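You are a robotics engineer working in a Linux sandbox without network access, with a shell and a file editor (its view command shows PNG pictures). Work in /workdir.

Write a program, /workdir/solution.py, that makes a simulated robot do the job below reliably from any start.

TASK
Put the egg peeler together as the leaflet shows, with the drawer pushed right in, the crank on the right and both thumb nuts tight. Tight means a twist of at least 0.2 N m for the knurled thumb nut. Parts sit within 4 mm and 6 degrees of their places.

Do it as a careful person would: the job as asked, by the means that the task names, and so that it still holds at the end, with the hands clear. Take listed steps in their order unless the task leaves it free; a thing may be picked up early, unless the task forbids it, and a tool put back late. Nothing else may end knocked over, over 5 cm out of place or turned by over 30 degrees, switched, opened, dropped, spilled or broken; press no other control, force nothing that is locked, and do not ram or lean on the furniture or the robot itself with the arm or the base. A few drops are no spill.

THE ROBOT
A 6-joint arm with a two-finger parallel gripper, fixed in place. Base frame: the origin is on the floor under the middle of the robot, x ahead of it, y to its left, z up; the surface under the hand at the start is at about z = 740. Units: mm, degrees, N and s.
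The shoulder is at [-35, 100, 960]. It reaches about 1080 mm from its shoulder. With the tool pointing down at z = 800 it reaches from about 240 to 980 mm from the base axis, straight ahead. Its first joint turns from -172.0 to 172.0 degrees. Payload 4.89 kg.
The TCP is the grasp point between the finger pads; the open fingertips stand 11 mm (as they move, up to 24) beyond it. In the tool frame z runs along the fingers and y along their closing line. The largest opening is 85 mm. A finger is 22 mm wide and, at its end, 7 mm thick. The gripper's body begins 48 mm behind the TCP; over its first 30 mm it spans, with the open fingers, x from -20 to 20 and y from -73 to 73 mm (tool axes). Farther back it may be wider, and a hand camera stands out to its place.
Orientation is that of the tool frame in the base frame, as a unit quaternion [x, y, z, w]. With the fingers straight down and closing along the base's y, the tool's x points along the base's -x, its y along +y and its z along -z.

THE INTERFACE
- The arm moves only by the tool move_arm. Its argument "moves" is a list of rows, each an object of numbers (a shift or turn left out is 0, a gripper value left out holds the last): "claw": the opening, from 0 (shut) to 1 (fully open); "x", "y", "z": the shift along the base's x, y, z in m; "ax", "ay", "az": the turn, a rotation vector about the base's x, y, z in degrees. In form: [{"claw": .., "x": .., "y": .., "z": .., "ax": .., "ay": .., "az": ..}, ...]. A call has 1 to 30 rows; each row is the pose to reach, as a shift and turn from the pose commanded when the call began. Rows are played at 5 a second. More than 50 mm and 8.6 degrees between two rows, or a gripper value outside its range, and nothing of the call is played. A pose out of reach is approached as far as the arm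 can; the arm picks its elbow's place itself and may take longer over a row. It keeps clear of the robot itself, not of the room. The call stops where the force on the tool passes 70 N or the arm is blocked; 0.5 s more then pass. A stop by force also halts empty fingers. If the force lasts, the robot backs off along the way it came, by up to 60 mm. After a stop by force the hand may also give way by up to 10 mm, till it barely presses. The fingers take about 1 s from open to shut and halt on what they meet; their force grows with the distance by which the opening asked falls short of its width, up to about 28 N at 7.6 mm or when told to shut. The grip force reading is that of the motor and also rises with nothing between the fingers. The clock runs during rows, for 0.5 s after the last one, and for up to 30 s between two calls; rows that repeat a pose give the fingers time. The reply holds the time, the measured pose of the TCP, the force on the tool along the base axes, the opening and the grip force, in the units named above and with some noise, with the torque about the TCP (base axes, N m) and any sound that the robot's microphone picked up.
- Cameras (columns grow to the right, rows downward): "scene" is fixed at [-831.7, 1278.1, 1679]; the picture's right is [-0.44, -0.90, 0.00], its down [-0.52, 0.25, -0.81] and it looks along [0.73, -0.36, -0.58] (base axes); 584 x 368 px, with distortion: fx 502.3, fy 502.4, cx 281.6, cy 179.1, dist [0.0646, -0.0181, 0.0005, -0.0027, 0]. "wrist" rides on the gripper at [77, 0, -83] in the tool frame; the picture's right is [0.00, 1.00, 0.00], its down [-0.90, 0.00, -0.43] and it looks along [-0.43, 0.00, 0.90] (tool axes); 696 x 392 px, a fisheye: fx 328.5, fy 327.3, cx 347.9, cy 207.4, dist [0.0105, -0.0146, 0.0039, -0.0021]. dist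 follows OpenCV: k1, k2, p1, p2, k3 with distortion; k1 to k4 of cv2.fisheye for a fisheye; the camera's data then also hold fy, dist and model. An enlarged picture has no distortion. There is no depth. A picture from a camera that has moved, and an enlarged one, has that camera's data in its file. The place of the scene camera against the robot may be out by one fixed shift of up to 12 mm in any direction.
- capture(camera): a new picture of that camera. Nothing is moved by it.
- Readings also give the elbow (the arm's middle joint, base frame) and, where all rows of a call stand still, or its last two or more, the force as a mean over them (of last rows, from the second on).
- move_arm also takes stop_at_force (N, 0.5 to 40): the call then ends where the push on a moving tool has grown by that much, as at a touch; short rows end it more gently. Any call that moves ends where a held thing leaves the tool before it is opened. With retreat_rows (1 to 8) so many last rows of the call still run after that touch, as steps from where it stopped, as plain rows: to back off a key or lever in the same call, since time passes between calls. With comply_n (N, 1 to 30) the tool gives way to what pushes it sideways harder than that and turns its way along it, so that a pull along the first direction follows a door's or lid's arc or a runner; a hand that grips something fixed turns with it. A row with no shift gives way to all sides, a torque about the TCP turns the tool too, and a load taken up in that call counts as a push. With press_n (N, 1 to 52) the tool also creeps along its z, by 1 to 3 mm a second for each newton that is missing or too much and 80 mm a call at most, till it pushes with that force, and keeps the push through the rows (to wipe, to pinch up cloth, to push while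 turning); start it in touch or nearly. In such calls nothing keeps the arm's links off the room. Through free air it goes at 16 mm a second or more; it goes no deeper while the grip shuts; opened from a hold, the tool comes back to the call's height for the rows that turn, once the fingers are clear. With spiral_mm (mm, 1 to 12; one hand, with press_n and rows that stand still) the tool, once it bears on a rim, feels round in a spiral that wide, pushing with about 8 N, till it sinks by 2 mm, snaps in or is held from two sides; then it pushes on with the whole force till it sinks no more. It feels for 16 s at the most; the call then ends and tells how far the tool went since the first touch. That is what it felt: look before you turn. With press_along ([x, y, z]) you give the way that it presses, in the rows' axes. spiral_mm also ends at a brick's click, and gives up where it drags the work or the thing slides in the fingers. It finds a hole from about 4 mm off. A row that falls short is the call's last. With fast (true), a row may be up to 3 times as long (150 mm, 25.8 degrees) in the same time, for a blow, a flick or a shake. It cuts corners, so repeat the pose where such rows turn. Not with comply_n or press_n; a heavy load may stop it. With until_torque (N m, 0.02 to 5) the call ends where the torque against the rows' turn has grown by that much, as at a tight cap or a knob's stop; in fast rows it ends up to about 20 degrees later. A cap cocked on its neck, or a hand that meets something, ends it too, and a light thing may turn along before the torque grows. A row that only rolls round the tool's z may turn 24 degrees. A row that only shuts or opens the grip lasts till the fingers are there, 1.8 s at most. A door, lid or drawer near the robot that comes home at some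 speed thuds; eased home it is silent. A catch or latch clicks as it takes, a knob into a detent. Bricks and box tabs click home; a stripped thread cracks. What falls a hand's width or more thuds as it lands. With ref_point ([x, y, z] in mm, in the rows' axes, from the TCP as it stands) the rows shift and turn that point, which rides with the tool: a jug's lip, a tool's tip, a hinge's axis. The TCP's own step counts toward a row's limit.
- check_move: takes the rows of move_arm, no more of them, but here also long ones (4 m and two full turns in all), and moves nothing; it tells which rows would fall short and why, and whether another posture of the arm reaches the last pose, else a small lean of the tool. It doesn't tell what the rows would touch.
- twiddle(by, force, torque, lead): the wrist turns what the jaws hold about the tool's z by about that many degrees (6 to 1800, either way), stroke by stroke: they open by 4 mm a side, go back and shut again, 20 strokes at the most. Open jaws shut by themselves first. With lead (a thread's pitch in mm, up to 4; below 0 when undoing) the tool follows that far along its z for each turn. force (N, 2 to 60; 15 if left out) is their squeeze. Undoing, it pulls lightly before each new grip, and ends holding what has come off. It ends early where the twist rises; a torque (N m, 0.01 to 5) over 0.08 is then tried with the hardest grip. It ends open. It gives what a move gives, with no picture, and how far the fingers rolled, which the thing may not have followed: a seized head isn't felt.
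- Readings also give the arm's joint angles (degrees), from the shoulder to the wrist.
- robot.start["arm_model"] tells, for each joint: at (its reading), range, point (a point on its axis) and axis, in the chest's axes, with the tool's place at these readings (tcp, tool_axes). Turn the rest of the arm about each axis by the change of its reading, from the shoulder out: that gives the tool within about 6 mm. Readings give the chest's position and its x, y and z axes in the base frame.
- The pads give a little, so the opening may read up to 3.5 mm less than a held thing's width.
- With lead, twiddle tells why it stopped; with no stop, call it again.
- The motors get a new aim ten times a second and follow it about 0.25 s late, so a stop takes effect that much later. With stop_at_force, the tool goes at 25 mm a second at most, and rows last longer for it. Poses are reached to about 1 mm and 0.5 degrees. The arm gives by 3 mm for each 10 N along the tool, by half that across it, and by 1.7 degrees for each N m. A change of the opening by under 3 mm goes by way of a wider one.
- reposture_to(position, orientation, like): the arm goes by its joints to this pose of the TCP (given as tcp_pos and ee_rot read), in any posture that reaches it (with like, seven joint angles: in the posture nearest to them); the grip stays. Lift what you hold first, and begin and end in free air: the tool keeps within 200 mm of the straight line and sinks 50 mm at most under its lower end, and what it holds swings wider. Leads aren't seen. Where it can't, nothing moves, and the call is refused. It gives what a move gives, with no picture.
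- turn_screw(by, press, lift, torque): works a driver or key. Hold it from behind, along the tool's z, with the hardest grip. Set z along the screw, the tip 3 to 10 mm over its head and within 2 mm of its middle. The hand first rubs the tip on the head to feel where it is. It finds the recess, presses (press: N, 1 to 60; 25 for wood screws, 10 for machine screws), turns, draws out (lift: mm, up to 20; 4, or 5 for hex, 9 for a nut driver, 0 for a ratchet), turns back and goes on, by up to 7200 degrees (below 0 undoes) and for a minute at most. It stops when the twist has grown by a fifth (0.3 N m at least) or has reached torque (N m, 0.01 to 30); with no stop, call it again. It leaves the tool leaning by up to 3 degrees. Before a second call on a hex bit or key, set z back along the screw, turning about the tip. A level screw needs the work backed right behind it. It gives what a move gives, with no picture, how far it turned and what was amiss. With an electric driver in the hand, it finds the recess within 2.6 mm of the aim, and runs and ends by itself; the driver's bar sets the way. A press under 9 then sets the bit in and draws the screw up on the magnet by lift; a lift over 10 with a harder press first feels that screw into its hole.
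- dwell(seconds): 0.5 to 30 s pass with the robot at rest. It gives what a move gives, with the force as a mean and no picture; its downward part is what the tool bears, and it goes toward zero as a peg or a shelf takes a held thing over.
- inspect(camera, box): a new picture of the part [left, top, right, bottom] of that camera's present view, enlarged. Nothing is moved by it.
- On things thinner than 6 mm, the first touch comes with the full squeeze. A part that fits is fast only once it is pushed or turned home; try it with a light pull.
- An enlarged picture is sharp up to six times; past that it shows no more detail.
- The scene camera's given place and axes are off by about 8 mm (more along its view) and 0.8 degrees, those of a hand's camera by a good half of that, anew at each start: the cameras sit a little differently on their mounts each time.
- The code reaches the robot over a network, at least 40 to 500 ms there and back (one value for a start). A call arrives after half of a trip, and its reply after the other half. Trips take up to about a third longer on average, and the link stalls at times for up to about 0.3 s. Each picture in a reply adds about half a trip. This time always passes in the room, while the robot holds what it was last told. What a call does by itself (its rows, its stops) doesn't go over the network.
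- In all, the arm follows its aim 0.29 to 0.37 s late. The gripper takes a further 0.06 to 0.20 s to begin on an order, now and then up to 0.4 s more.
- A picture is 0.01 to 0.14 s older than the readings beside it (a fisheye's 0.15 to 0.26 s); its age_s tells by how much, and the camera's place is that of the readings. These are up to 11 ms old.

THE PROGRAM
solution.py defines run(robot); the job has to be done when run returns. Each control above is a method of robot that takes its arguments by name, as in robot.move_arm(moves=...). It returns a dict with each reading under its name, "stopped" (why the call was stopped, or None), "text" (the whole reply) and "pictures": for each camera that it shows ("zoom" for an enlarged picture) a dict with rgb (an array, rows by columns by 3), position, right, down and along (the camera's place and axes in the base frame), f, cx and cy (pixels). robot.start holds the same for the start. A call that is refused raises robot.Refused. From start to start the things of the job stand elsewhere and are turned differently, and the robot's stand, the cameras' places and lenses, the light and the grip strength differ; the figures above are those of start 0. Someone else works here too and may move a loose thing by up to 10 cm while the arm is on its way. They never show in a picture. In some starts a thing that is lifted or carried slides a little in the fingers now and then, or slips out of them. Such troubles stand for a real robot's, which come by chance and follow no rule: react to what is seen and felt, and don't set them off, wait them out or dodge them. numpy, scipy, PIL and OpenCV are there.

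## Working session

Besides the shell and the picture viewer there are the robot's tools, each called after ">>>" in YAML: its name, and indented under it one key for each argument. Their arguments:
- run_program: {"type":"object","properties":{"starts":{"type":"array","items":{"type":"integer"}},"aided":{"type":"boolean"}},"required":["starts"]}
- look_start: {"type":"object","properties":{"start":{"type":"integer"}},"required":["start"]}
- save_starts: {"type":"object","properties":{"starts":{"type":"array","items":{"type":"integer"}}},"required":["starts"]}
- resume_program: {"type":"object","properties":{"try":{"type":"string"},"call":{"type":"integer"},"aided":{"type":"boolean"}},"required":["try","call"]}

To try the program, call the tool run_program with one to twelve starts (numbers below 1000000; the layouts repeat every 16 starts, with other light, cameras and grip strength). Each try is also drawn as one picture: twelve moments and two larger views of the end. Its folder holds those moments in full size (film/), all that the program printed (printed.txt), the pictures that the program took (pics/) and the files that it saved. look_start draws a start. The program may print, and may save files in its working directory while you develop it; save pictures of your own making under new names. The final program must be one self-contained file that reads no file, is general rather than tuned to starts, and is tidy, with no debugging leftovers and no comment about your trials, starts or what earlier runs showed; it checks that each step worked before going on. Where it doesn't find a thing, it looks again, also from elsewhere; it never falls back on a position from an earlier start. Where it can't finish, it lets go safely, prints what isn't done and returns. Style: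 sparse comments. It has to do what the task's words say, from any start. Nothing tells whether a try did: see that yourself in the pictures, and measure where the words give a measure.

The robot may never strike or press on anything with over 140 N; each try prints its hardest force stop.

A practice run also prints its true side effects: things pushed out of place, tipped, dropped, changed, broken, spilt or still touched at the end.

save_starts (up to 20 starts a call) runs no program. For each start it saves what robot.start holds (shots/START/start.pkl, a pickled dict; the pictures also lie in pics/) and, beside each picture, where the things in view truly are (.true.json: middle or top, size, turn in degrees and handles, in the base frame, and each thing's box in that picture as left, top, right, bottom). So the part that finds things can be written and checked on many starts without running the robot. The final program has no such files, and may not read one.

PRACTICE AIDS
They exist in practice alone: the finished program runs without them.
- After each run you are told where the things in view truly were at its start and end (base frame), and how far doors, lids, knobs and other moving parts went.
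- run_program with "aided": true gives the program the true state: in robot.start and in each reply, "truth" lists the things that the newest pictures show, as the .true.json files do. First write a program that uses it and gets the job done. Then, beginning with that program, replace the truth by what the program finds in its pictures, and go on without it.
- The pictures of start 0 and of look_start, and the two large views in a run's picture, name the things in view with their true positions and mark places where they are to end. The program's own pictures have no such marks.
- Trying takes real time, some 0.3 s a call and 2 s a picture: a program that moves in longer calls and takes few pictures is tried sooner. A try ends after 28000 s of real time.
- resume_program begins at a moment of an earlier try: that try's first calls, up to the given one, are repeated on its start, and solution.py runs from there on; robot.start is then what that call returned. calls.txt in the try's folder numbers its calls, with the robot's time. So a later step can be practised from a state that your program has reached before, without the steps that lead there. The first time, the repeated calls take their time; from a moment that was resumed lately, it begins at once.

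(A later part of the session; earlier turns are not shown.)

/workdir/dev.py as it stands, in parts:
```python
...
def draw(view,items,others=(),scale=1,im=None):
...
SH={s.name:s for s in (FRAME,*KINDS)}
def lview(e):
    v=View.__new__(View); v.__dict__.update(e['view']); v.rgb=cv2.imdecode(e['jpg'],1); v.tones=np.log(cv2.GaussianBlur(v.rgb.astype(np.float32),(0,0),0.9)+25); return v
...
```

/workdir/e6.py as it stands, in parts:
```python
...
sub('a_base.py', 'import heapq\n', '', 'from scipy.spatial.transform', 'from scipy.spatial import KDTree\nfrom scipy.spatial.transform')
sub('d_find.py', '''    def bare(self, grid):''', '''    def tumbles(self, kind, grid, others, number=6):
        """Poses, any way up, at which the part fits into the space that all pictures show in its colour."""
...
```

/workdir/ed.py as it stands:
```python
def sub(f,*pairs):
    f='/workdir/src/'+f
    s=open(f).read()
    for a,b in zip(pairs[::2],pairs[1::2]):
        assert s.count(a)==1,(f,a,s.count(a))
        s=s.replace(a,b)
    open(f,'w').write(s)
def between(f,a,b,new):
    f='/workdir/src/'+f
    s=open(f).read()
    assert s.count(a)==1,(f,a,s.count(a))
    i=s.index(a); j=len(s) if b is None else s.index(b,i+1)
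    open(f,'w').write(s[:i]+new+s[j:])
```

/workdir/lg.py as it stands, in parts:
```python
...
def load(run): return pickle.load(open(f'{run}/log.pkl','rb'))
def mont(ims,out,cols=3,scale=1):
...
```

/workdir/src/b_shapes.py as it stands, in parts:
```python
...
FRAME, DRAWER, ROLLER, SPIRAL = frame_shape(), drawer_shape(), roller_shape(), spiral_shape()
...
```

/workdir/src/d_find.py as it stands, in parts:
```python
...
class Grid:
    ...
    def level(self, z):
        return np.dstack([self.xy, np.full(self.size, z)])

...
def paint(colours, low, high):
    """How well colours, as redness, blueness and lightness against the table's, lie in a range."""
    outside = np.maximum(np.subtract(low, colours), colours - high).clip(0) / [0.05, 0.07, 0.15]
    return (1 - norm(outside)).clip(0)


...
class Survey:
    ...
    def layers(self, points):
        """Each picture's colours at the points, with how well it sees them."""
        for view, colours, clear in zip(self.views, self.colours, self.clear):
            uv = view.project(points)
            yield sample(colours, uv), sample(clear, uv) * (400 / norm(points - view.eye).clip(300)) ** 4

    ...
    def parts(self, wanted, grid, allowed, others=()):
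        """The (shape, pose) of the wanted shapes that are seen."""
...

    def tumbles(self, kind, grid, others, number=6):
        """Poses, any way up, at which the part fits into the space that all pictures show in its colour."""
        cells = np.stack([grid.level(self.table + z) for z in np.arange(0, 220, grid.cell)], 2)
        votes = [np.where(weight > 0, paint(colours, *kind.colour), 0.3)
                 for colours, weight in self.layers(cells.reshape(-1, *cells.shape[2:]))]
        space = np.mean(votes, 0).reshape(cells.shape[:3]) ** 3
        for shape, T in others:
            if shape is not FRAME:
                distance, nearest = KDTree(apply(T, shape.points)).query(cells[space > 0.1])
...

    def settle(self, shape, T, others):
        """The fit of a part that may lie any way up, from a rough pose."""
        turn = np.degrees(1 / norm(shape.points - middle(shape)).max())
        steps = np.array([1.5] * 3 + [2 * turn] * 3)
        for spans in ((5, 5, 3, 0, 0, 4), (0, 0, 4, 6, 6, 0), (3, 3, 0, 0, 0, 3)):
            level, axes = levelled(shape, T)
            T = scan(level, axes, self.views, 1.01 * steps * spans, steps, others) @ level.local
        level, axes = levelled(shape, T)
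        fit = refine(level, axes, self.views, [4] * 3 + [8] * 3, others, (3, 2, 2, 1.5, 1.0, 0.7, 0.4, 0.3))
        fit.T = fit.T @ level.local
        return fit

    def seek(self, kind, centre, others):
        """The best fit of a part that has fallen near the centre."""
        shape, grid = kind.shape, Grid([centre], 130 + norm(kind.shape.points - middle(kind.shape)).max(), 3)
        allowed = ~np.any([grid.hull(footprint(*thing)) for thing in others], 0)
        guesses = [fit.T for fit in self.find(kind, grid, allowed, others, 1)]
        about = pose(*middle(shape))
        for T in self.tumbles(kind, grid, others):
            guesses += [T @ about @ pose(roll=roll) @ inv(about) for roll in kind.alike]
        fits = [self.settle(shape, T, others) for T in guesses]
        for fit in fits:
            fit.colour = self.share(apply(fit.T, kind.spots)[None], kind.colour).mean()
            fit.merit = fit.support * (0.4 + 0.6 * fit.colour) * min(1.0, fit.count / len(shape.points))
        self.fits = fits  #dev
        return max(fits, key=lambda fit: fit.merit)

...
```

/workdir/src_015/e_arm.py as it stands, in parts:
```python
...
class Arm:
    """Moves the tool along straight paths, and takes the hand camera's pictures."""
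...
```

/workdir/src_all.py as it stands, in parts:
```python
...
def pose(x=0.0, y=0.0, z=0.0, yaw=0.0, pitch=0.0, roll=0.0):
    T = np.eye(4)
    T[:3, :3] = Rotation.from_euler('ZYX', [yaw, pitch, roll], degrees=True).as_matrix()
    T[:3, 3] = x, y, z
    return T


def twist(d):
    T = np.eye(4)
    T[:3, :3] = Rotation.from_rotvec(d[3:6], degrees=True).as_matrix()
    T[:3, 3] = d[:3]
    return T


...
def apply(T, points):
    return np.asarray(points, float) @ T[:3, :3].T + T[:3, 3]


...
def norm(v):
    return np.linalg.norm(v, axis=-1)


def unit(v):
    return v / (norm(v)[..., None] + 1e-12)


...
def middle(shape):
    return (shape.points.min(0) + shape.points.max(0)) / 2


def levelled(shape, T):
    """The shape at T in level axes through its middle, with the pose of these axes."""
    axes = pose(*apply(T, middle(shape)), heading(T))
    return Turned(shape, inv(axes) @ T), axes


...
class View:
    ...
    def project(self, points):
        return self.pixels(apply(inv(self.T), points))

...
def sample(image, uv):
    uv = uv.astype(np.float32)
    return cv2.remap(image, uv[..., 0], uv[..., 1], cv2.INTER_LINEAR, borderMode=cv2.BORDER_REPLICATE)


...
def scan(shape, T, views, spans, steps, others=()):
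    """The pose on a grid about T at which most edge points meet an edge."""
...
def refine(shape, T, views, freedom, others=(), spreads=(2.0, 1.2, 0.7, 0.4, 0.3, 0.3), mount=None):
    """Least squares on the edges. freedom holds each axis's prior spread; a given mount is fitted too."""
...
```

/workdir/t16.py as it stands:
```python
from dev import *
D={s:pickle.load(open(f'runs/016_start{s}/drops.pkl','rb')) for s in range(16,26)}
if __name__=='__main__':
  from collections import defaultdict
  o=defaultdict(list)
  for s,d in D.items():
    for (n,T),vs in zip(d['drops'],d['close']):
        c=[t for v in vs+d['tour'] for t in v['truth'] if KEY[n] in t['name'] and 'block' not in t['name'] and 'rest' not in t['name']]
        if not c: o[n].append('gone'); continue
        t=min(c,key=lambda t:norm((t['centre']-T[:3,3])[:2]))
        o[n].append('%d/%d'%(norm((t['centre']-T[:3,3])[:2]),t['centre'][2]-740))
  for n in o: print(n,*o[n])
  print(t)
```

View /workdir/v/a.png

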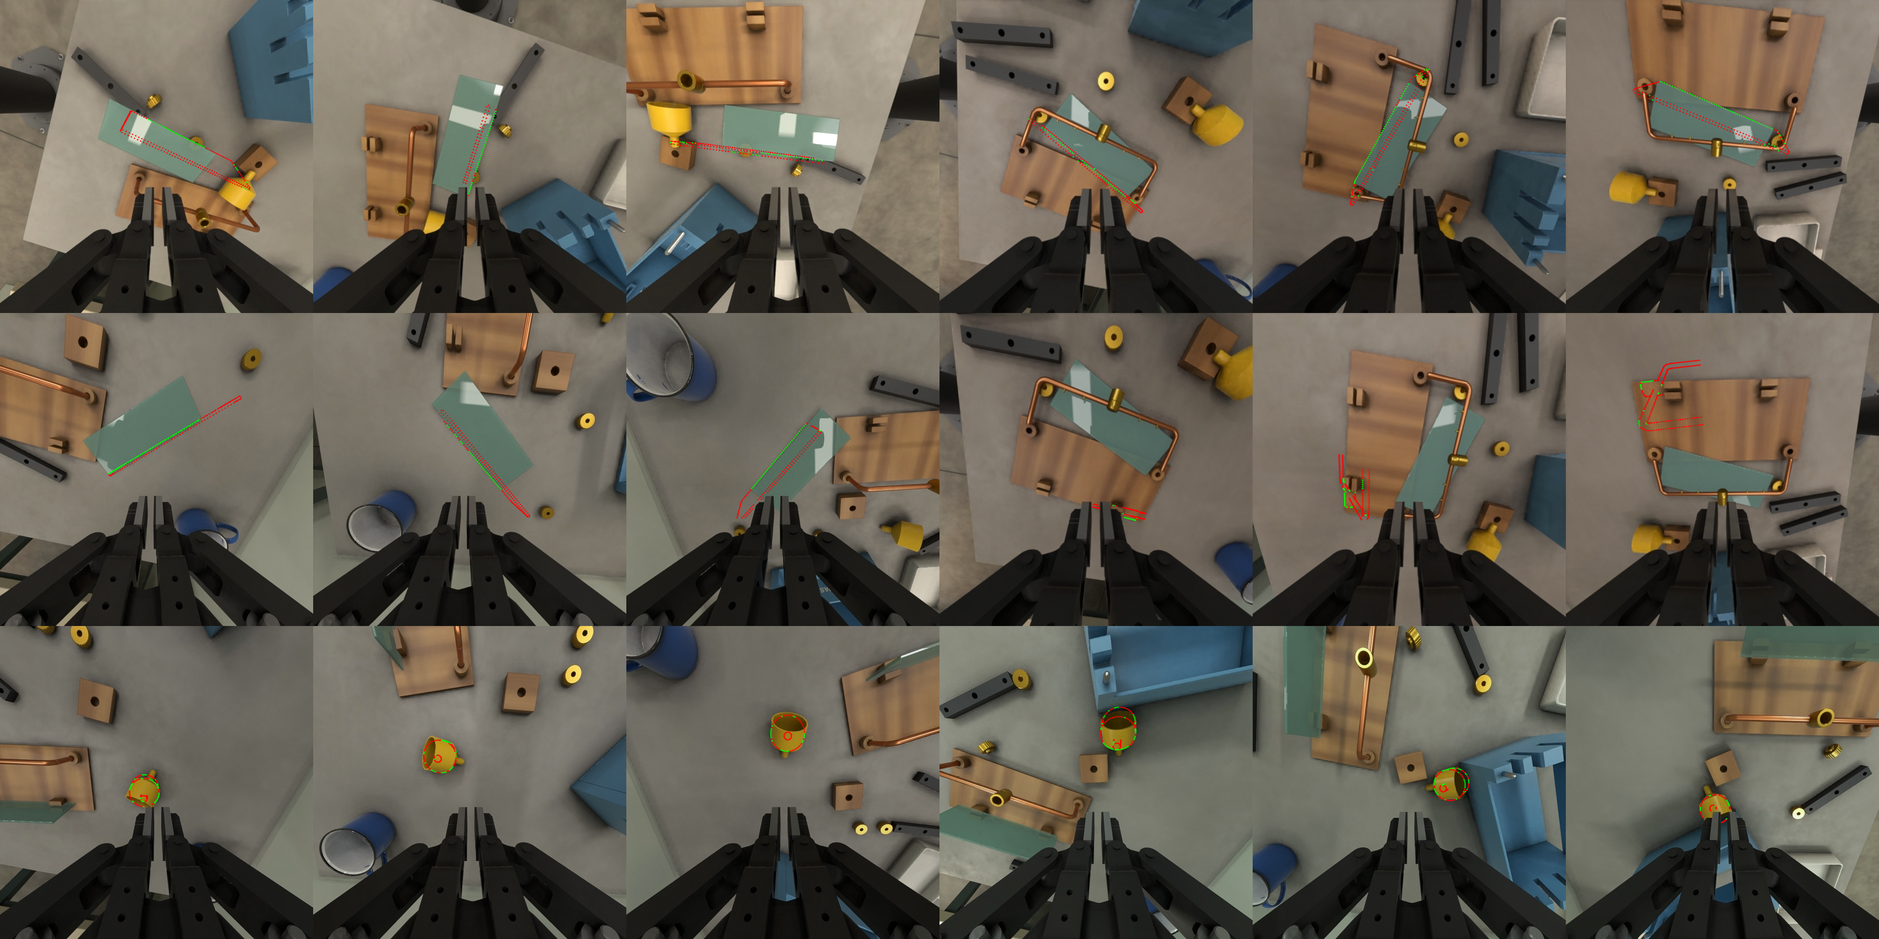

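```bash
cd /workdir; cat > e7.py <<'EOF'
from ed import *
between('d_find.py', "    def tumbles(self", "    def settle(self", '''    def seeds(self, kind, grid, others):
        """Points that all pictures show in the part's colour, away from known parts."""
        cells = np.stack([grid.level(self.table + z).reshape(-1, 3) for z in range(2, 200, 4)])
        votes = [paint(colours, *kind.colour) * (weight > 0) for colours, weight in self.layers(cells)]
        seeds = cells[np.sum(votes, 0) > max(1.7, 0.75 * len(votes))]
        for shape, T in others:
            distance, nearest = KDTree(apply(T, shape.points)).query(seeds)
            seeds = seeds[distance > shape.radii[nearest] + 8 * (shape is not FRAME)]
        return seeds

    def tumbles(self, kind, seeds, number=8):
        """Poses, any way up, at which the part's edges meet edges of its colour: a random search from the seeds."""
        shape, random, fields = kind.shape, np.random.default_rng(0), []
        for colours, clear in zip(self.colours, self.clear):
            own = paint(colours, *kind.colour)
            gy, gx = np.gradient(np.dstack([colours, own]), axis=(0, 1))
            square = ((gx + 1j * gy) ** 2).sum(2)
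            square *= ndimage.maximum_filter(own, 5) * clear / (np.abs(square) + 0.06 ** 2)
            fields.append(np.dstack([square.real, square.imag]).astype(np.float32))
        some = random.permutation(np.r_[:len(shape.points), np.flatnonzero(shape.radii)])[:70]
        points, flanks = shape.points[some] - middle(shape), (shape.radii[some] * random.choice([-1, 1], len(some)))[:, None]
        size, R = norm(points).max(), Rotation.random(4000, random_state=0).as_matrix()
        centres = random.choice(seeds, len(R)) - np.einsum('nij,nj->ni', R, random.choice(points, len(R)))

        def merit(R, centres):
            world, tangents = points @ R.transpose(0, 2, 1) + centres[:, None], shape.tangents[some] @ R.transpose(0, 2, 1)
            total = -0.01 * (self.table - 3 - world[..., 2].min(1)).clip(0)
            for view, field in zip(self.views, soft):
                normals = unit(np.cross(tangents, world - view.eye))
                (u, v), (a, b) = (normals @ view.T[:3, :2]).T, sample(field, view.project(world + flanks * normals)).T
                total += (a * (u * u - v * v) + 2 * b * u * v).mean(0)
            return total
        for blur in np.geomspace(0.06 * size + 1.5, 1.2, 4):
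            soft = [cv2.GaussianBlur(field, (0, 0), blur * view.focal[0] / norm(view.eye - seeds.mean(0)))
                    for view, field in zip(self.views, fields)]
            best = merit(R, centres)
            for step in np.tile([2 * blur, blur, 0.5 * blur], 9):
                turned = Rotation.from_rotvec(random.normal(0, 1.3 * step / size, centres.shape)).as_matrix() @ R
                shifted = centres + random.normal(0, 0.7 * step, centres.shape)
                score = merit(turned, shifted)
                better = score > best
                R[better], centres[better], best[better] = turned[better], shifted[better], score[better]
            order = np.argsort(-best)[:len(R) // 3]
            R, centres = R[order], centres[order]
        clouds, left = points @ R.transpose(0, 2, 1) + centres[:, None], np.ones(len(R), bool)
        while number and left.any():
            i, number = left.argmax(), number - 1
            T = twist(np.r_[centres[i], Rotation.from_matrix(R[i]).as_rotvec(degrees=True)]) @ pose(*-middle(shape))
            left &= KDTree(apply(T, shape.points)).query(clouds)[0].mean(1) > 1 + 0.04 * size
            yield T

''')
sub('d_find.py', '''        about = pose(*middle(shape))
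        for T in self.tumbles(kind, grid, others):
''', '''        about, seeds = pose(*middle(shape)), self.seeds(kind, grid, others)
        for T in self.tumbles(kind, seeds) if len(seeds) and shape is not SPIRAL else ():
''')
EOF
python e7.py; OMP_NUM_THREADS=1 OPENBLAS_NUM_THREADS=1 python t18.py funnel pipe guard
```

```text
16 5 splash guard err 93.1 tilt 0/0 sup 0.47 col 0.00 n472 merit 0.19 best wrong 0.19  3s BAD
17 4 splash guard err 1.0 tilt 0/0 sup 0.74 col 1.00 n614 merit 0.74 best wrong 0.53  12s 
18 5 splash guard err 0.4 tilt 179/0 sup 0.87 col 1.00 n511 merit 0.87 best wrong 0.49  12s 
19 2 splash guard err 0.6 tilt 0/0 sup 0.73 col 1.00 n564 merit 0.73 best wrong 0.54  12s 
20 5 splash guard err 1.3 tilt 104/76 sup 0.70 col 0.96 n579 merit 0.68 best wrong 0.42  12s 
21 5 splash guard err 1.7 tilt 84/87 sup 0.75 col 0.97 n585 merit 0.73 best wrong 0.42  13s 
22 5 splash guard err 1.2 tilt 0/0 sup 0.78 col 1.00 n546 merit 0.78 best wrong 0.52  12s 
23 5 splash guard err 0.7 tilt 0/0 sup 0.73 col 1.00 n559 merit 0.73 best wrong 0.54  12s 
24 4 splash guard err 1.3 tilt 89/89 sup 0.76 col 0.99 n528 merit 0.76 best wrong 0.40  11s 
25 5 splash guard err 0.3 tilt 173/6 sup 0.80 col 0.81 n421 merit 0.71 best wrong 0.35  12s 
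16 6 spray pipe err 0.9 tilt 0/0 sup 0.79 col 1.00 n740 merit 0.79 best wrong 0.37  13s 
19 3 spray pipe err 0.4 tilt 0/0 sup 0.80 col 0.51 n769 merit 0.57 best wrong 0.24  13s 
20 6 spray pipe err 1.3 tilt 3/3 sup 0.72 col 0.83 n822 merit 0.65 best wrong 0.30  13s 
21 6 spray pipe err 4.1 tilt 87/98 sup 0.67 col 1.00 n741 merit 0.67 best wrong 0.53  14s BAD
22 6 spray pipe err 0.2 tilt 0/0 sup 0.79 col 0.72 n763 merit 0.66 best wrong 0.18  13s 
23 6 spray pipe err 3.9 tilt 0/7 sup 0.56 col 0.97 n811 merit 0.55 best wrong 0.42  12s BAD
24 5 spray pipe err 0.7 tilt 0/0 sup 0.77 col 0.99 n747 merit 0.77 best wrong 0.30  12s 
16 0 water funnel err 1.9 tilt 57/56 sup 0.62 col 1.00 n536 merit 0.62 best wrong 0.59  11s 
17 0 water funnel err 1.3 tilt 58/56 sup 0.59 col 1.00 n470 merit 0.59 best wrong 0.30  11s 
18 0 water funnel err 34.0 tilt 122/57 sup 0.66 col 1.00 n356 merit 0.66 best wrong 0.66  10s BAD
20 0 water funnel err 12.1 tilt 162/85 sup 0.35 col 0.96 n337 merit 0.34 best wrong 0.34  10s BAD
21 0 water funnel err 28.1 tilt 163/90 sup 0.36 col 1.00 n357 merit 0.36 best wrong 0.36  11s BAD
22 0 water funnel err 1.0 tilt 0/0 sup 0.89 col 1.00 n343 merit 0.89 best wrong 0.55  10s 
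23 0 water funnel err 0.4 tilt 6/6 sup 0.94 col 0.99 n350 merit 0.93 best wrong 0.57  10s 
24 0 water funnel err 1.9 tilt 58/56 sup 0.64 col 1.00 n575 merit 0.64 best wrong 0.61  9s 
25 0 water funnel err 1.5 tilt 57/56 sup 0.70 col 1.00 n583 merit 0.70 best wrong 0.62  10s 
```

```bash
cd /workdir; cat > e8.py <<'EOF'
from ed import *
between('d_find.py', "            order = np.argsort(-best)[:len(R) // 3]", "    def seek(self", '''            order = np.argsort(-best)
            bins = np.rint(np.c_[centres / (0.25 * size), 2 * R[:, :, 2], 2 * R[:, :, 0] * bool(kind.period)])[order]
            order = order[np.sort(np.unique(bins, axis=0, return_index=True)[1])][:len(R) // 3]
            R, centres = R[order], centres[order]
        turns = Rotation.from_matrix(R[:number]).as_rotvec(degrees=True)
        return [twist(np.r_[centre, turn]) @ pose(*-middle(shape)) for centre, turn in zip(centres, turns)]

    def settle(self, shape, T, others):
        """The fit of a part that may lie any way up, from a rough pose."""
        level, axes = levelled(shape, T)
        levers = [norm(np.cross(level.points, axis)).max() for axis in (X, Y, Z)]
        steps = np.r_[1.2, 1.2, 2, np.degrees(1.5 / np.maximum(levers, 20))]
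        for spans in ((4, 4, 3, 0, 0, 3), (0, 2, 3, 5, 3, 0), (3, 3, 0, 0, 0, 3)):
            axes = scan(level, axes, self.views, 1.01 * steps * spans, steps, others)
        fit = refine(level, axes, self.views, [4] * 3 + [8] * 3, others, (2, 1.5, 1.0, 0.7, 0.4, 0.3))
        fit.T = fit.T @ level.local
        return fit

''')
sub('d_find.py', '''                normals = unit(np.cross(tangents, world - view.eye))
                (u, v), (a, b) = (normals @ view.T[:3, :2]).T, sample(field, view.project(world + flanks * normals)).T
''', '''                normals = np.cross(tangents, unit(world - view.eye))
                (u, v), (a, b) = (normals @ view.T[:3, :2]).T, sample(field, view.project(world + flanks * unit(normals))).T
''', 'seeds, number=8)', 'seeds, number=16)',
'''fit.merit = fit.support * (0.4 + 0.6 * fit.colour) * min(1.0, fit.count / len(shape.points))''',
'''fit.merit = (fit.support - 0.3) * (0.4 + 0.6 * fit.colour) * fit.count / len(shape.points)''')
EOF
python e8.py; OMP_NUM_THREADS=1 OPENBLAS_NUM_THREADS=1 python t18.py funnel pipe guard nut | cut -c1-110
```

```text
16 5 splash guard err 98.3 tilt 12/0 sup 0.48 col 0.00 n478 merit 0.12 best wrong 0.12  3s BAD
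17 4 splash guard err 1.0 tilt 0/0 sup 0.74 col 1.00 n614 merit 0.91 best wrong 0.62  14s 
18 5 splash guard err 0.4 tilt 0/0 sup 0.86 col 1.00 n551 merit 1.04 best wrong 0.66  15s 
19 2 splash guard err 0.6 tilt 0/0 sup 0.73 col 1.00 n564 merit 0.82 best wrong 0.48  15s 
20 5 splash guard err 1.2 tilt 74/76 sup 0.66 col 0.98 n595 merit 0.72 best wrong 0.38  14s 
21 5 splash guard err 1.8 tilt 84/87 sup 0.74 col 0.97 n585 merit 0.86 best wrong 0.48  14s 
22 5 splash guard err 1.1 tilt 0/0 sup 0.79 col 1.00 n546 merit 0.90 best wrong 0.64  14s 
23 5 splash guard err 0.7 tilt 0/0 sup 0.73 col 1.00 n559 merit 0.82 best wrong 0.42  14s 
24 4 splash guard err 1.4 tilt 90/89 sup 0.77 col 0.97 n527 merit 0.83 best wrong 0.47  14s 
25 5 splash guard err 0.2 tilt 6/6 sup 0.79 col 0.78 n458 merit 0.66 best wrong 0.35  14s 
16 6 spray pipe err 0.8 tilt 0/0 sup 0.79 col 1.00 n745 merit 1.77 best wrong 0.15  15s 
19 3 spray pipe err 0.4 tilt 0/0 sup 0.80 col 0.51 n769 merit 1.32 best wrong 0.14  14s 
20 6 spray pipe err 1.2 tilt 2/3 sup 0.72 col 0.83 n823 merit 1.52 best wrong 0.28  15s 
21 6 spray pipe err 3.6 tilt 91/98 sup 0.71 col 0.99 n743 merit 1.48 best wrong 0.54  15s BAD
22 6 spray pipe err 0.2 tilt 0/0 sup 0.80 col 0.72 n762 merit 1.53 best wrong 0.10  15s 
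23 6 spray pipe err 0.5 tilt 6/7 sup 0.80 col 0.97 n826 merit 1.95 best wrong 0.43  15s 
24 5 spray pipe err 0.8 tilt 0/0 sup 0.78 col 0.99 n752 merit 1.75 best wrong 0.19  14s 
16 1 thumb nut err 1.4 tilt 6/0 sup 0.96 col 1.00 n250 merit 1.04 best wrong 0.12  14s 
16 2 thumb nut err 1.0 tilt 2/0 sup 0.94 col 1.00 n314 merit 1.28 best wrong 0.11  14s 
17 1 thumb nut err 1.6 tilt 2/0 sup 0.88 col 1.00 n298 merit 1.09 best wrong 0.08  13s 
18 1 thumb nut err 1.4 tilt 7/0 sup 0.88 col 1.00 n272 merit 1.00 best wrong 0.00  14s 
18 2 thumb nut err 1.3 tilt 7/0 sup 0.93 col 1.00 n273 merit 1.09 best wrong -0.01  14s 
20 1 thumb nut err 5.3 tilt 178/90 sup 0.51 col 0.81 n294 merit 0.34 best wrong 0.22  14s BAD
20 2 thumb nut err 1.1 tilt 89/90 sup 0.80 col 0.54 n344 merit 0.79 best wrong 0.40  14s 
21 1 thumb nut err 0.8 tilt 0/0 sup 0.90 col 1.00 n251 merit 0.96 best wrong 0.03  14s 
21 2 thumb nut err 0.3 tilt 2/0 sup 0.88 col 1.00 n316 merit 1.15 best wrong 0.05  13s 
22 1 thumb nut err 1.4 tilt 0/0 sup 0.92 col 1.00 n254 merit 1.00 best wrong -0.02  13s 
22 2 thumb nut err 1.2 tilt 1/0 sup 0.89 col 1.00 n277 merit 1.02 best wrong -0.06  13s 
23 1 thumb nut err 1.3 tilt 6/0 sup 0.88 col 1.00 n272 merit 1.00 best wrong 0.03  13s 
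23 2 thumb nut err 0.3 tilt 174/180 sup 0.92 col 1.00 n323 merit 1.26 best wrong -0.04  13s 
24 1 thumb nut err 0.1 tilt 6/0 sup 0.91 col 1.00 n271 merit 1.05 best wrong 0.07  13s 
25 1 thumb nut err 1.1 tilt 1/0 sup 0.83 col 1.00 n273 merit 0.92 best wrong 0.01  13s 
25 2 thumb nut err 1.0 tilt 3/0 sup 0.90 col 1.00 n273 merit 1.03 best wrong 0.16  13s 
16 0 water funnel err 0.4 tilt 57/56 sup 0.62 col 1.00 n531 merit 0.82 best wrong 0.64  13s 
17 0 water funnel err 1.4 tilt 58/56 sup 0.59 col 1.00 n473 merit 0.65 best wrong 0.38  12s 
18 0 water funnel err 1.7 tilt 57/57 sup 0.62 col 0.96 n479 merit 0.72 best wrong 0.61  12s 
20 0 water funnel err 1.0 tilt 81/85 sup 0.59 col 1.00 n467 merit 0.64 best wrong 0.09  12s 
21 0 water funnel err 1.6 tilt 89/90 sup 0.49 col 1.00 n480 merit 0.44 best wrong 0.13  12s 
22 0 water funnel err 1.0 tilt 0/0 sup 0.90 col 1.00 n342 merit 0.98 best wrong 0.43  12s 
23 0 water funnel err 0.4 tilt 6/6 sup 0.94 col 1.00 n350 merit 1.07 best wrong 0.51  12s 
24 0 water funnel err 1.8 tilt 58/56 sup 0.65 col 1.00 n574 merit 0.97 best wrong 0.78  13s 
25 0 water funnel err 1.5 tilt 57/56 sup 0.70 col 1.00 n580 merit 1.10 best wrong 0.76  11s 
```

```bash
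cd /workdir; cat > t19.py <<'EOF'
from t16 import *
R={(r[0],r[1]):r for r in pickle.load(open('v/seek.pkl','rb'))}
ims=[]
for a in sys.argv[1:]:
    s,k=map(int,a.split(',')); r=R[s,k]
    for e in D[s]['close'][k]:
        v=lview(e); im=draw(v,[(SH[r[2]],r[4])],scale=2.5); u=(2.5*v.project(apply(r[4],middle(SH[r[2]]))[None])[0]).astype(int)
        ims.append(np.pad(im,((200,200),(200,200),(0,0)))[u[1]+20:u[1]+380,u[0]+20:u[0]+380])
        print(v.eye-r[4][:3,3],end=' ')
mont(ims,'v/a.png',3)
EOF
python t19.py 21,0 24,0
```

```text
[-54.64  18.8  248.15] [-24.92 -18.7  250.36] [ 23.57 -30.36 248.74] [-37.97  45.4  287.03] [-37.4   -8.6  291.33] [ -0.04 -51.19 287.64] 
```

View /workdir/v/a.png

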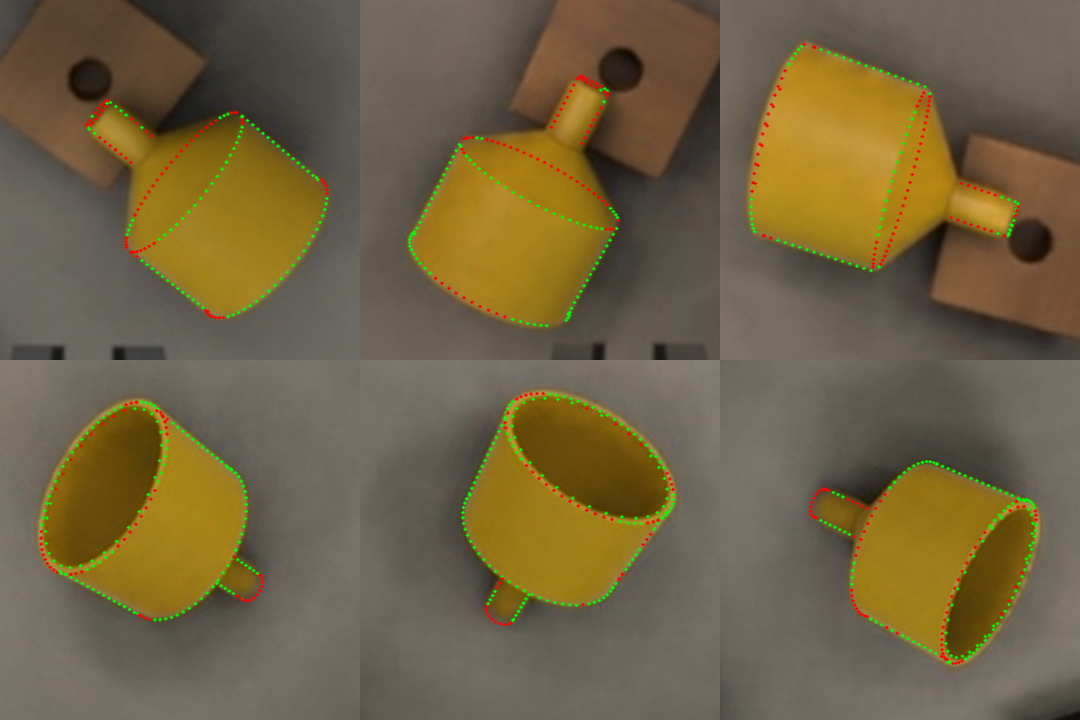

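```bash
cd /workdir; python -c "
from t16 import *
st=D[16]['start']
class R: start=st
a=Arm(R)
print(a.shoulder,a.span,a.offset,a.wrist,a.length)
m=st['arm_model']
for k in m: print(k,m[k])
"; ls runs/017_start89/film | head -20
```

```text
[ 59.9   0.2 960.1] 817.0753935856698 134.02798 99.9890944957283 242.1
at [9.11, 1.37, 0.0, 104.53, 105.9, 90.0, 9.13]
range [[-170.0, 170.0], [-95.0, 112.0], [0.0, 0.0], [2.0, 164.0], [-66.0, 273.0], [-170.0, 170.0], [-175.0, 175.0]]
point [[60.0, 0.0, 0.0], [38.1, 136.3, 0.0], [38.1, 136.3, 0.0], [68.9, 8.5, 424.9], [441.2, 68.2, 317.5], [421.0, 193.6, 317.5], [519.8, 209.5, 217.5]]
axis [[0.0, 0.0, 1.0], [-0.1584, 0.9874, 0.0], [0.0, 0.0, 0.0], [-0.1584, 0.9874, 0.0], [0.1584, -0.9874, 0.0], [-0.9874, -0.1584, 0.0], [0.0, 0.0, -1.0]]
slides [False, False, False, False, False, False, False]
tcp [519.8, 209.5, 75.4]
tool_axes [[-1.0, 0.0003, 0.0], [0.0003, 1.0, 0.0], [0.0, 0.0, -1.0]]
00_0s.png
01_26s.png
02_53s.png
03_127s.png
04_162s.png
05_205s.png
06_257s.png
07_326s.png
08_406s.png
09_603s.png
10_871s.png
11_1078s.png
```

View /workdir/runs/017_start89/film.png

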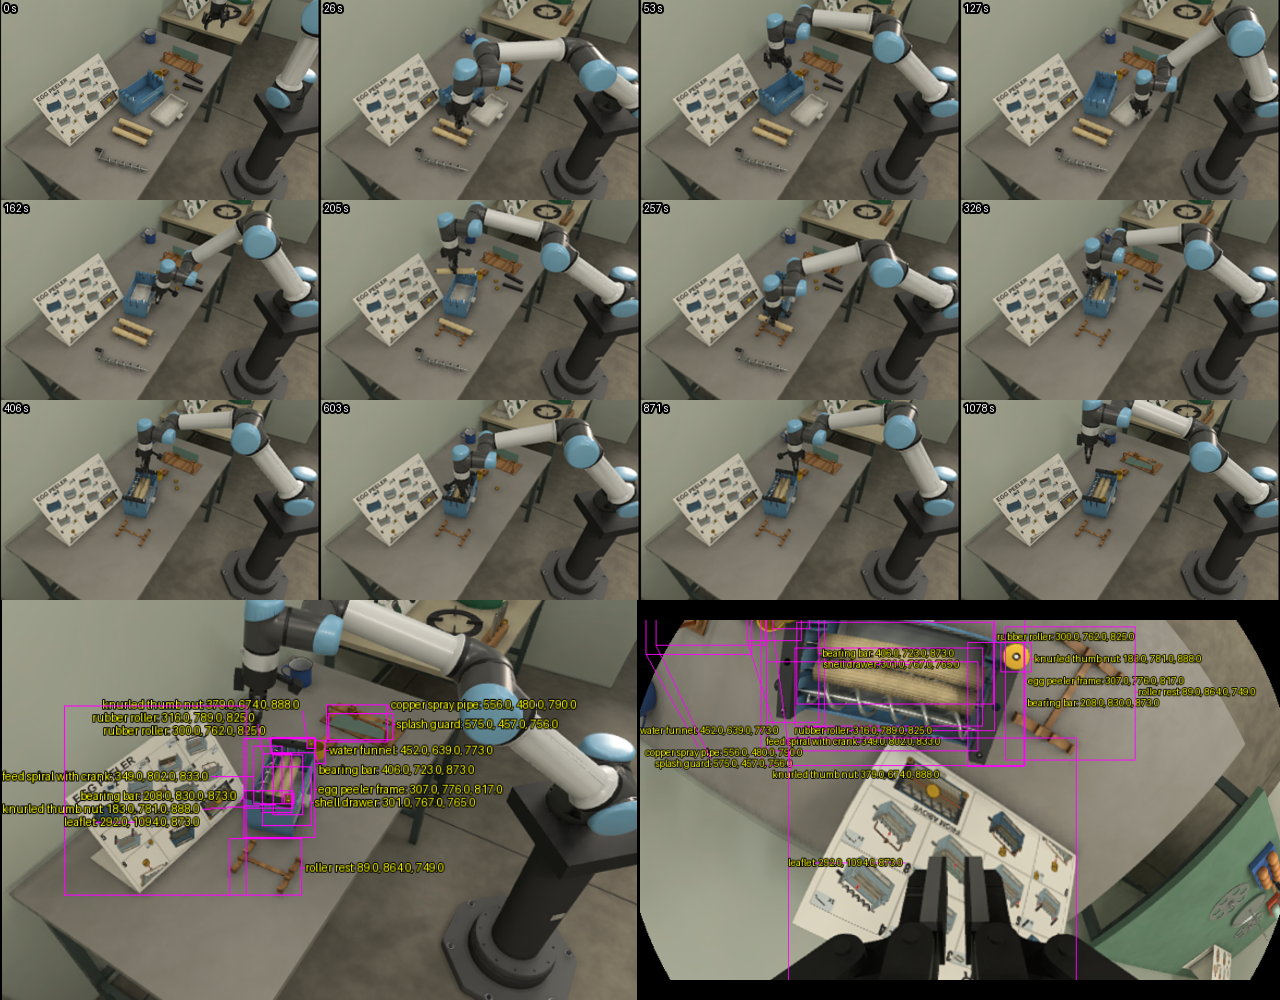

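```bash
cd /workdir; python - <<'EOF'
from ed import *
sub('d_find.py',"np.stack([grid.level(self.table + z).reshape(-1, 3)[::2] for z in range(2, 200, 5)])","np.vstack([grid.level(self.table + z)[::2, ::2] for z in range(2, 200, 4)])")
EOF
export OMP_NUM_THREADS=1 OPENBLAS_NUM_THREADS=1; WIDE=1 python t18.py funnel pipe guard spiral | cut -c1-110
```

```text
16 7 feed spiral err 0.8 tilt 14/82 sup 0.58 col 0.98 n1808 merit 0.31 best wrong 0.00  6s 
17 5 feed spiral err 0.9 tilt 171/82 sup 0.59 col 0.97 n1387 merit 0.24 best wrong 0.00  6s 
18 6 feed spiral err 1.5 tilt 13/82 sup 0.56 col 0.97 n1735 merit 0.27 best wrong 0.00  5s 
19 4 feed spiral err 1.6 tilt 12/82 sup 0.59 col 0.76 n2037 merit 0.29 best wrong 0.00  5s 
20 7 feed spiral err 0.7 tilt 10/82 sup 0.61 col 0.98 n1765 merit 0.33 best wrong 0.00  5s 
21 7 feed spiral err 1.1 tilt 170/82 sup 0.56 col 0.95 n1708 merit 0.26 best wrong 0.00  6s 
22 7 feed spiral err 0.3 tilt 8/82 sup 0.59 col 0.99 n1423 merit 0.25 best wrong 0.00  5s 
23 7 feed spiral err 1.9 tilt 8/82 sup 0.56 col 0.98 n2001 merit 0.31 best wrong 0.00  7s 
24 6 feed spiral err 1.5 tilt 11/82 sup 0.61 col 0.98 n1725 merit 0.32 best wrong 0.00  5s 
25 6 feed spiral err 1.1 tilt 11/82 sup 0.61 col 0.98 n1942 merit 0.36 best wrong 0.17  5s 
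16 5 splash guard err 5.4 tilt 1/0 sup 0.70 col 0.99 n602 merit 0.16 best wrong 0.07  25s BAD
17 4 splash guard err 2.3 tilt 1/0 sup 0.72 col 0.99 n682 merit 0.19 best wrong 0.05  24s 
18 5 splash guard err 4.0 tilt 179/0 sup 0.63 col 0.99 n579 merit 0.13 best wrong 0.07  23s BAD
19 2 splash guard err 1.3 tilt 0/0 sup 0.69 col 0.99 n757 merit 0.20 best wrong 0.02  24s 
20 5 splash guard err 1.8 tilt 74/76 sup 0.68 col 0.98 n679 merit 0.17 best wrong 0.08  24s 
21 5 splash guard err 0.6 tilt 88/87 sup 0.73 col 0.99 n873 merit 0.25 best wrong 0.14  28s 
22 5 splash guard err 0.3 tilt 1/0 sup 0.64 col 0.99 n587 merit 0.13 best wrong 0.06  25s 
23 5 splash guard err 2.5 tilt 1/0 sup 0.64 col 0.99 n557 merit 0.13 best wrong 0.05  25s 
24 4 splash guard err 1.0 tilt 90/89 sup 0.63 col 0.99 n761 merit 0.17 best wrong 0.08  27s 
25 5 splash guard err 1.6 tilt 7/6 sup 0.63 col 0.99 n597 merit 0.13 best wrong 0.05  22s 
16 6 spray pipe err 2.6 tilt 0/0 sup 0.77 col 0.99 n885 merit 0.40 best wrong 0.10  26s 
19 3 spray pipe err 1.6 tilt 0/0 sup 0.78 col 0.99 n988 merit 0.46 best wrong 0.19  26s 
20 6 spray pipe err 2.7 tilt 3/3 sup 0.77 col 0.99 n995 merit 0.45 best wrong 0.12  27s 
21 6 spray pipe err 140.8 tilt 100/98 sup 0.35 col 0.51 n813 merit 0.02 best wrong 0.02  29s BAD
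22 6 spray pipe err 3.6 tilt 1/0 sup 0.71 col 0.96 n853 merit 0.33 best wrong 0.03  25s BAD
23 6 spray pipe err 2.7 tilt 7/7 sup 0.80 col 0.99 n724 merit 0.35 best wrong 0.11  27s 
24 5 spray pipe err 1.4 tilt 1/0 sup 0.77 col 0.99 n882 merit 0.40 best wrong 0.04  24s 
16 0 water funnel err 5.0 tilt 58/56 sup 0.64 col 0.99 n642 merit 0.21 best wrong 0.15  24s BAD
17 0 water funnel err 3.4 tilt 58/56 sup 0.57 col 0.85 n555 merit 0.13 best wrong 0.09  23s 
18 0 water funnel err 1.2 tilt 58/57 sup 0.68 col 0.56 n519 merit 0.12 best wrong 0.11  22s 
20 0 water funnel err 1.2 tilt 83/85 sup 0.64 col 0.99 n472 merit 0.15 best wrong 0.04  23s 
21 0 water funnel err 1.7 tilt 90/90 sup 0.54 col 0.99 n584 merit 0.14 best wrong 0.05  24s 
22 0 water funnel err 6.3 tilt 2/0 sup 0.68 col 0.96 n565 merit 0.20 best wrong 0.15  24s BAD
23 0 water funnel err 3.7 tilt 5/6 sup 0.67 col 0.89 n419 merit 0.14 best wrong 0.10  23s BAD
24 0 water funnel err 4.4 tilt 60/56 sup 0.61 col 0.90 n719 merit 0.20 best wrong 0.12  24s BAD
25 0 water funnel err 1.5 tilt 53/56 sup 0.69 col 0.99 n468 merit 0.18 best wrong 0.11  22s 
```

```bash
cd /workdir; export OMP_NUM_THREADS=1 OPENBLAS_NUM_THREADS=1; python t18.py funnel spiral roller bar | awk '{ $1=$1; print }' | sed 's/ best wrong/ w/; s/rubber //; s/bearing //; s/water //; s/feed //' | cut -c1-90
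```

```text
16 3 bar err 0.7 tilt 0/0 sup 0.93 col 1.00 n618 merit 0.45 w 0.23 20s
16 4 bar err 0.7 tilt 0/0 sup 0.91 col 1.00 n565 merit 0.40 w 0.21 20s
17 2 bar err 2.2 tilt 2/0 sup 0.78 col 0.95 n660 merit 0.36 w 0.10 20s
17 3 bar err 1.2 tilt 0/0 sup 0.80 col 1.00 n677 merit 0.40 w 0.19 20s
18 3 bar err 0.6 tilt 1/0 sup 0.86 col 1.00 n656 merit 0.42 w 0.19 21s
18 4 bar err 0.5 tilt 0/0 sup 0.92 col 1.00 n656 merit 0.47 w 0.13 21s
19 0 bar err 0.8 tilt 0/0 sup 0.90 col 1.00 n653 merit 0.45 w 0.21 20s
19 1 bar err 1.1 tilt 0/0 sup 0.88 col 1.00 n660 merit 0.44 w 0.13 20s
20 3 bar err 0.9 tilt 0/0 sup 0.66 col 1.00 n651 merit 0.27 w 0.13 22s
20 4 bar err 222.6 tilt 82/0 sup 0.47 col 0.76 n595 merit 0.10 w 0.10 22s BAD
21 3 bar err 0.5 tilt 0/0 sup 0.73 col 1.00 n656 merit 0.33 w 0.14 22s
21 4 bar err 1.2 tilt 0/0 sup 0.78 col 1.00 n656 merit 0.36 w 0.18 21s
22 3 bar err 1.9 tilt 2/0 sup 0.79 col 0.97 n681 merit 0.38 w 0.15 22s
22 4 bar err 0.5 tilt 1/0 sup 0.87 col 0.98 n645 merit 0.42 w 0.16 22s
23 3 bar err 0.4 tilt 0/0 sup 0.93 col 0.97 n650 merit 0.46 w 0.23 23s
23 4 bar err 0.6 tilt 0/0 sup 0.93 col 1.00 n628 merit 0.46 w 0.19 21s
24 2 bar err 0.3 tilt 1/180 sup 0.80 col 1.00 n650 merit 0.38 w 0.13 21s
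24 3 bar err 1.0 tilt 0/0 sup 0.86 col 1.00 n656 merit 0.42 w 0.21 21s
25 3 bar err 0.5 tilt 0/0 sup 0.85 col 1.00 n658 merit 0.42 w 0.18 22s
25 4 bar err 0.5 tilt 0/0 sup 0.85 col 1.00 n656 merit 0.42 w 0.19 21s
16 7 spiral err 0.8 tilt 9/82 sup 0.52 col 1.00 n1343 merit 0.30 w 0.00 2s
17 5 spiral err 0.3 tilt 172/82 sup 0.46 col 0.99 n1247 merit 0.21 w 0.00 2s
18 6 spiral err 0.8 tilt 8/82 sup 0.58 col 1.00 n1382 merit 0.39 w 0.00 3s
19 4 spiral err 1.2 tilt 9/82 sup 0.52 col 1.00 n1342 merit 0.30 w 0.00 3s
20 7 spiral err 1.1 tilt 9/82 sup 0.49 col 1.00 n1362 merit 0.27 w 0.00 3s
21 7 spiral err 1.6 tilt 171/82 sup 0.52 col 1.00 n1379 merit 0.30 w 0.00 3s
22 7 spiral err 1.3 tilt 8/82 sup 0.45 col 1.00 n1341 merit 0.20 w -0.00 3s
23 7 spiral err 0.6 tilt 8/82 sup 0.56 col 1.00 n1387 merit 0.37 w 0.00 3s
24 6 spiral err 1.2 tilt 8/82 sup 0.52 col 1.00 n1346 merit 0.29 w 0.00 2s
25 6 spiral err 1.7 tilt 9/82 sup 0.56 col 1.00 n1383 merit 0.36 w 0.00 2s
16 8 roller err 1.1 tilt 133/0 sup 0.60 col 1.00 n633 merit 0.31 w 0.19 14s
16 9 roller err 1.0 tilt 93/0 sup 0.62 col 1.00 n647 merit 0.34 w 0.14 14s
17 6 roller err 1.9 tilt 24/0 sup 0.55 col 1.00 n650 merit 0.27 w 0.12 14s
17 7 roller err 1.5 tilt 0/0 sup 0.53 col 1.00 n656 merit 0.24 w 0.10 14s
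19 5 roller err 1.9 tilt 0/0 sup 0.66 col 1.00 n620 merit 0.36 w 0.09 14s
19 6 roller err 2.9 tilt 166/0 sup 0.56 col 0.99 n625 merit 0.26 w 0.17 15s
20 8 roller err 1.6 tilt 8/73 sup 0.56 col 1.00 n612 merit 0.26 w 0.05 16s
20 9 roller err 2.6 tilt 120/73 sup 0.56 col 1.00 n570 merit 0.24 w 0.21 16s
22 8 roller err 0.9 tilt 0/21 sup 0.63 col 1.00 n607 merit 0.33 w 0.10 14s
22 9 roller err 1.4 tilt 154/22 sup 0.60 col 1.00 n620 merit 0.30 w 0.11 15s
23 8 roller err 1.5 tilt 0/0 sup 0.60 col 1.00 n650 merit 0.31 w 0.08 16s
23 9 roller err 2.2 tilt 123/0 sup 0.54 col 1.00 n653 merit 0.25 w 0.00 15s
24 7 roller err 1.8 tilt 59/45 sup 0.65 col 1.00 n602 merit 0.34 w 0.15 15s
24 8 roller err 1.0 tilt 24/45 sup 0.59 col 1.00 n609 merit 0.29 w 0.07 16s
25 7 roller err 2.4 tilt 9/90 sup 0.61 col 1.00 n646 merit 0.33 w 0.12 14s
25 8 roller err 2.4 tilt 153/4 sup 0.52 col 1.00 n650 merit 0.24 w 0.13 13s
16 0 funnel err 1.1 tilt 57/56 sup 0.63 col 1.00 n536 merit 0.28 w 0.19 12s
17 0 funnel err 1.4 tilt 58/56 sup 0.61 col 1.00 n472 merit 0.23 w 0.11 12s
18 0 funnel err 1.5 tilt 56/57 sup 0.64 col 0.96 n480 merit 0.25 w 0.17 12s
20 0 funnel err 1.0 tilt 81/85 sup 0.59 col 1.00 n419 merit 0.19 w 0.02 13s
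21 0 funnel err 1.6 tilt 89/90 sup 0.60 col 1.00 n413 merit 0.20 w 0.05 13s
22 0 funnel err 1.0 tilt 0/0 sup 0.89 col 1.00 n342 merit 0.32 w 0.14 13s
23 0 funnel err 0.4 tilt 6/6 sup 0.93 col 0.99 n352 merit 0.35 w 0.16 13s
24 0 funnel err 2.8 tilt 56/56 sup 0.70 col 1.00 n575 merit 0.36 w 0.19 12s
25 0 funnel err 1.4 tilt 57/56 sup 0.70 col 1.00 n581 merit 0.37 w 0.23 13s
```

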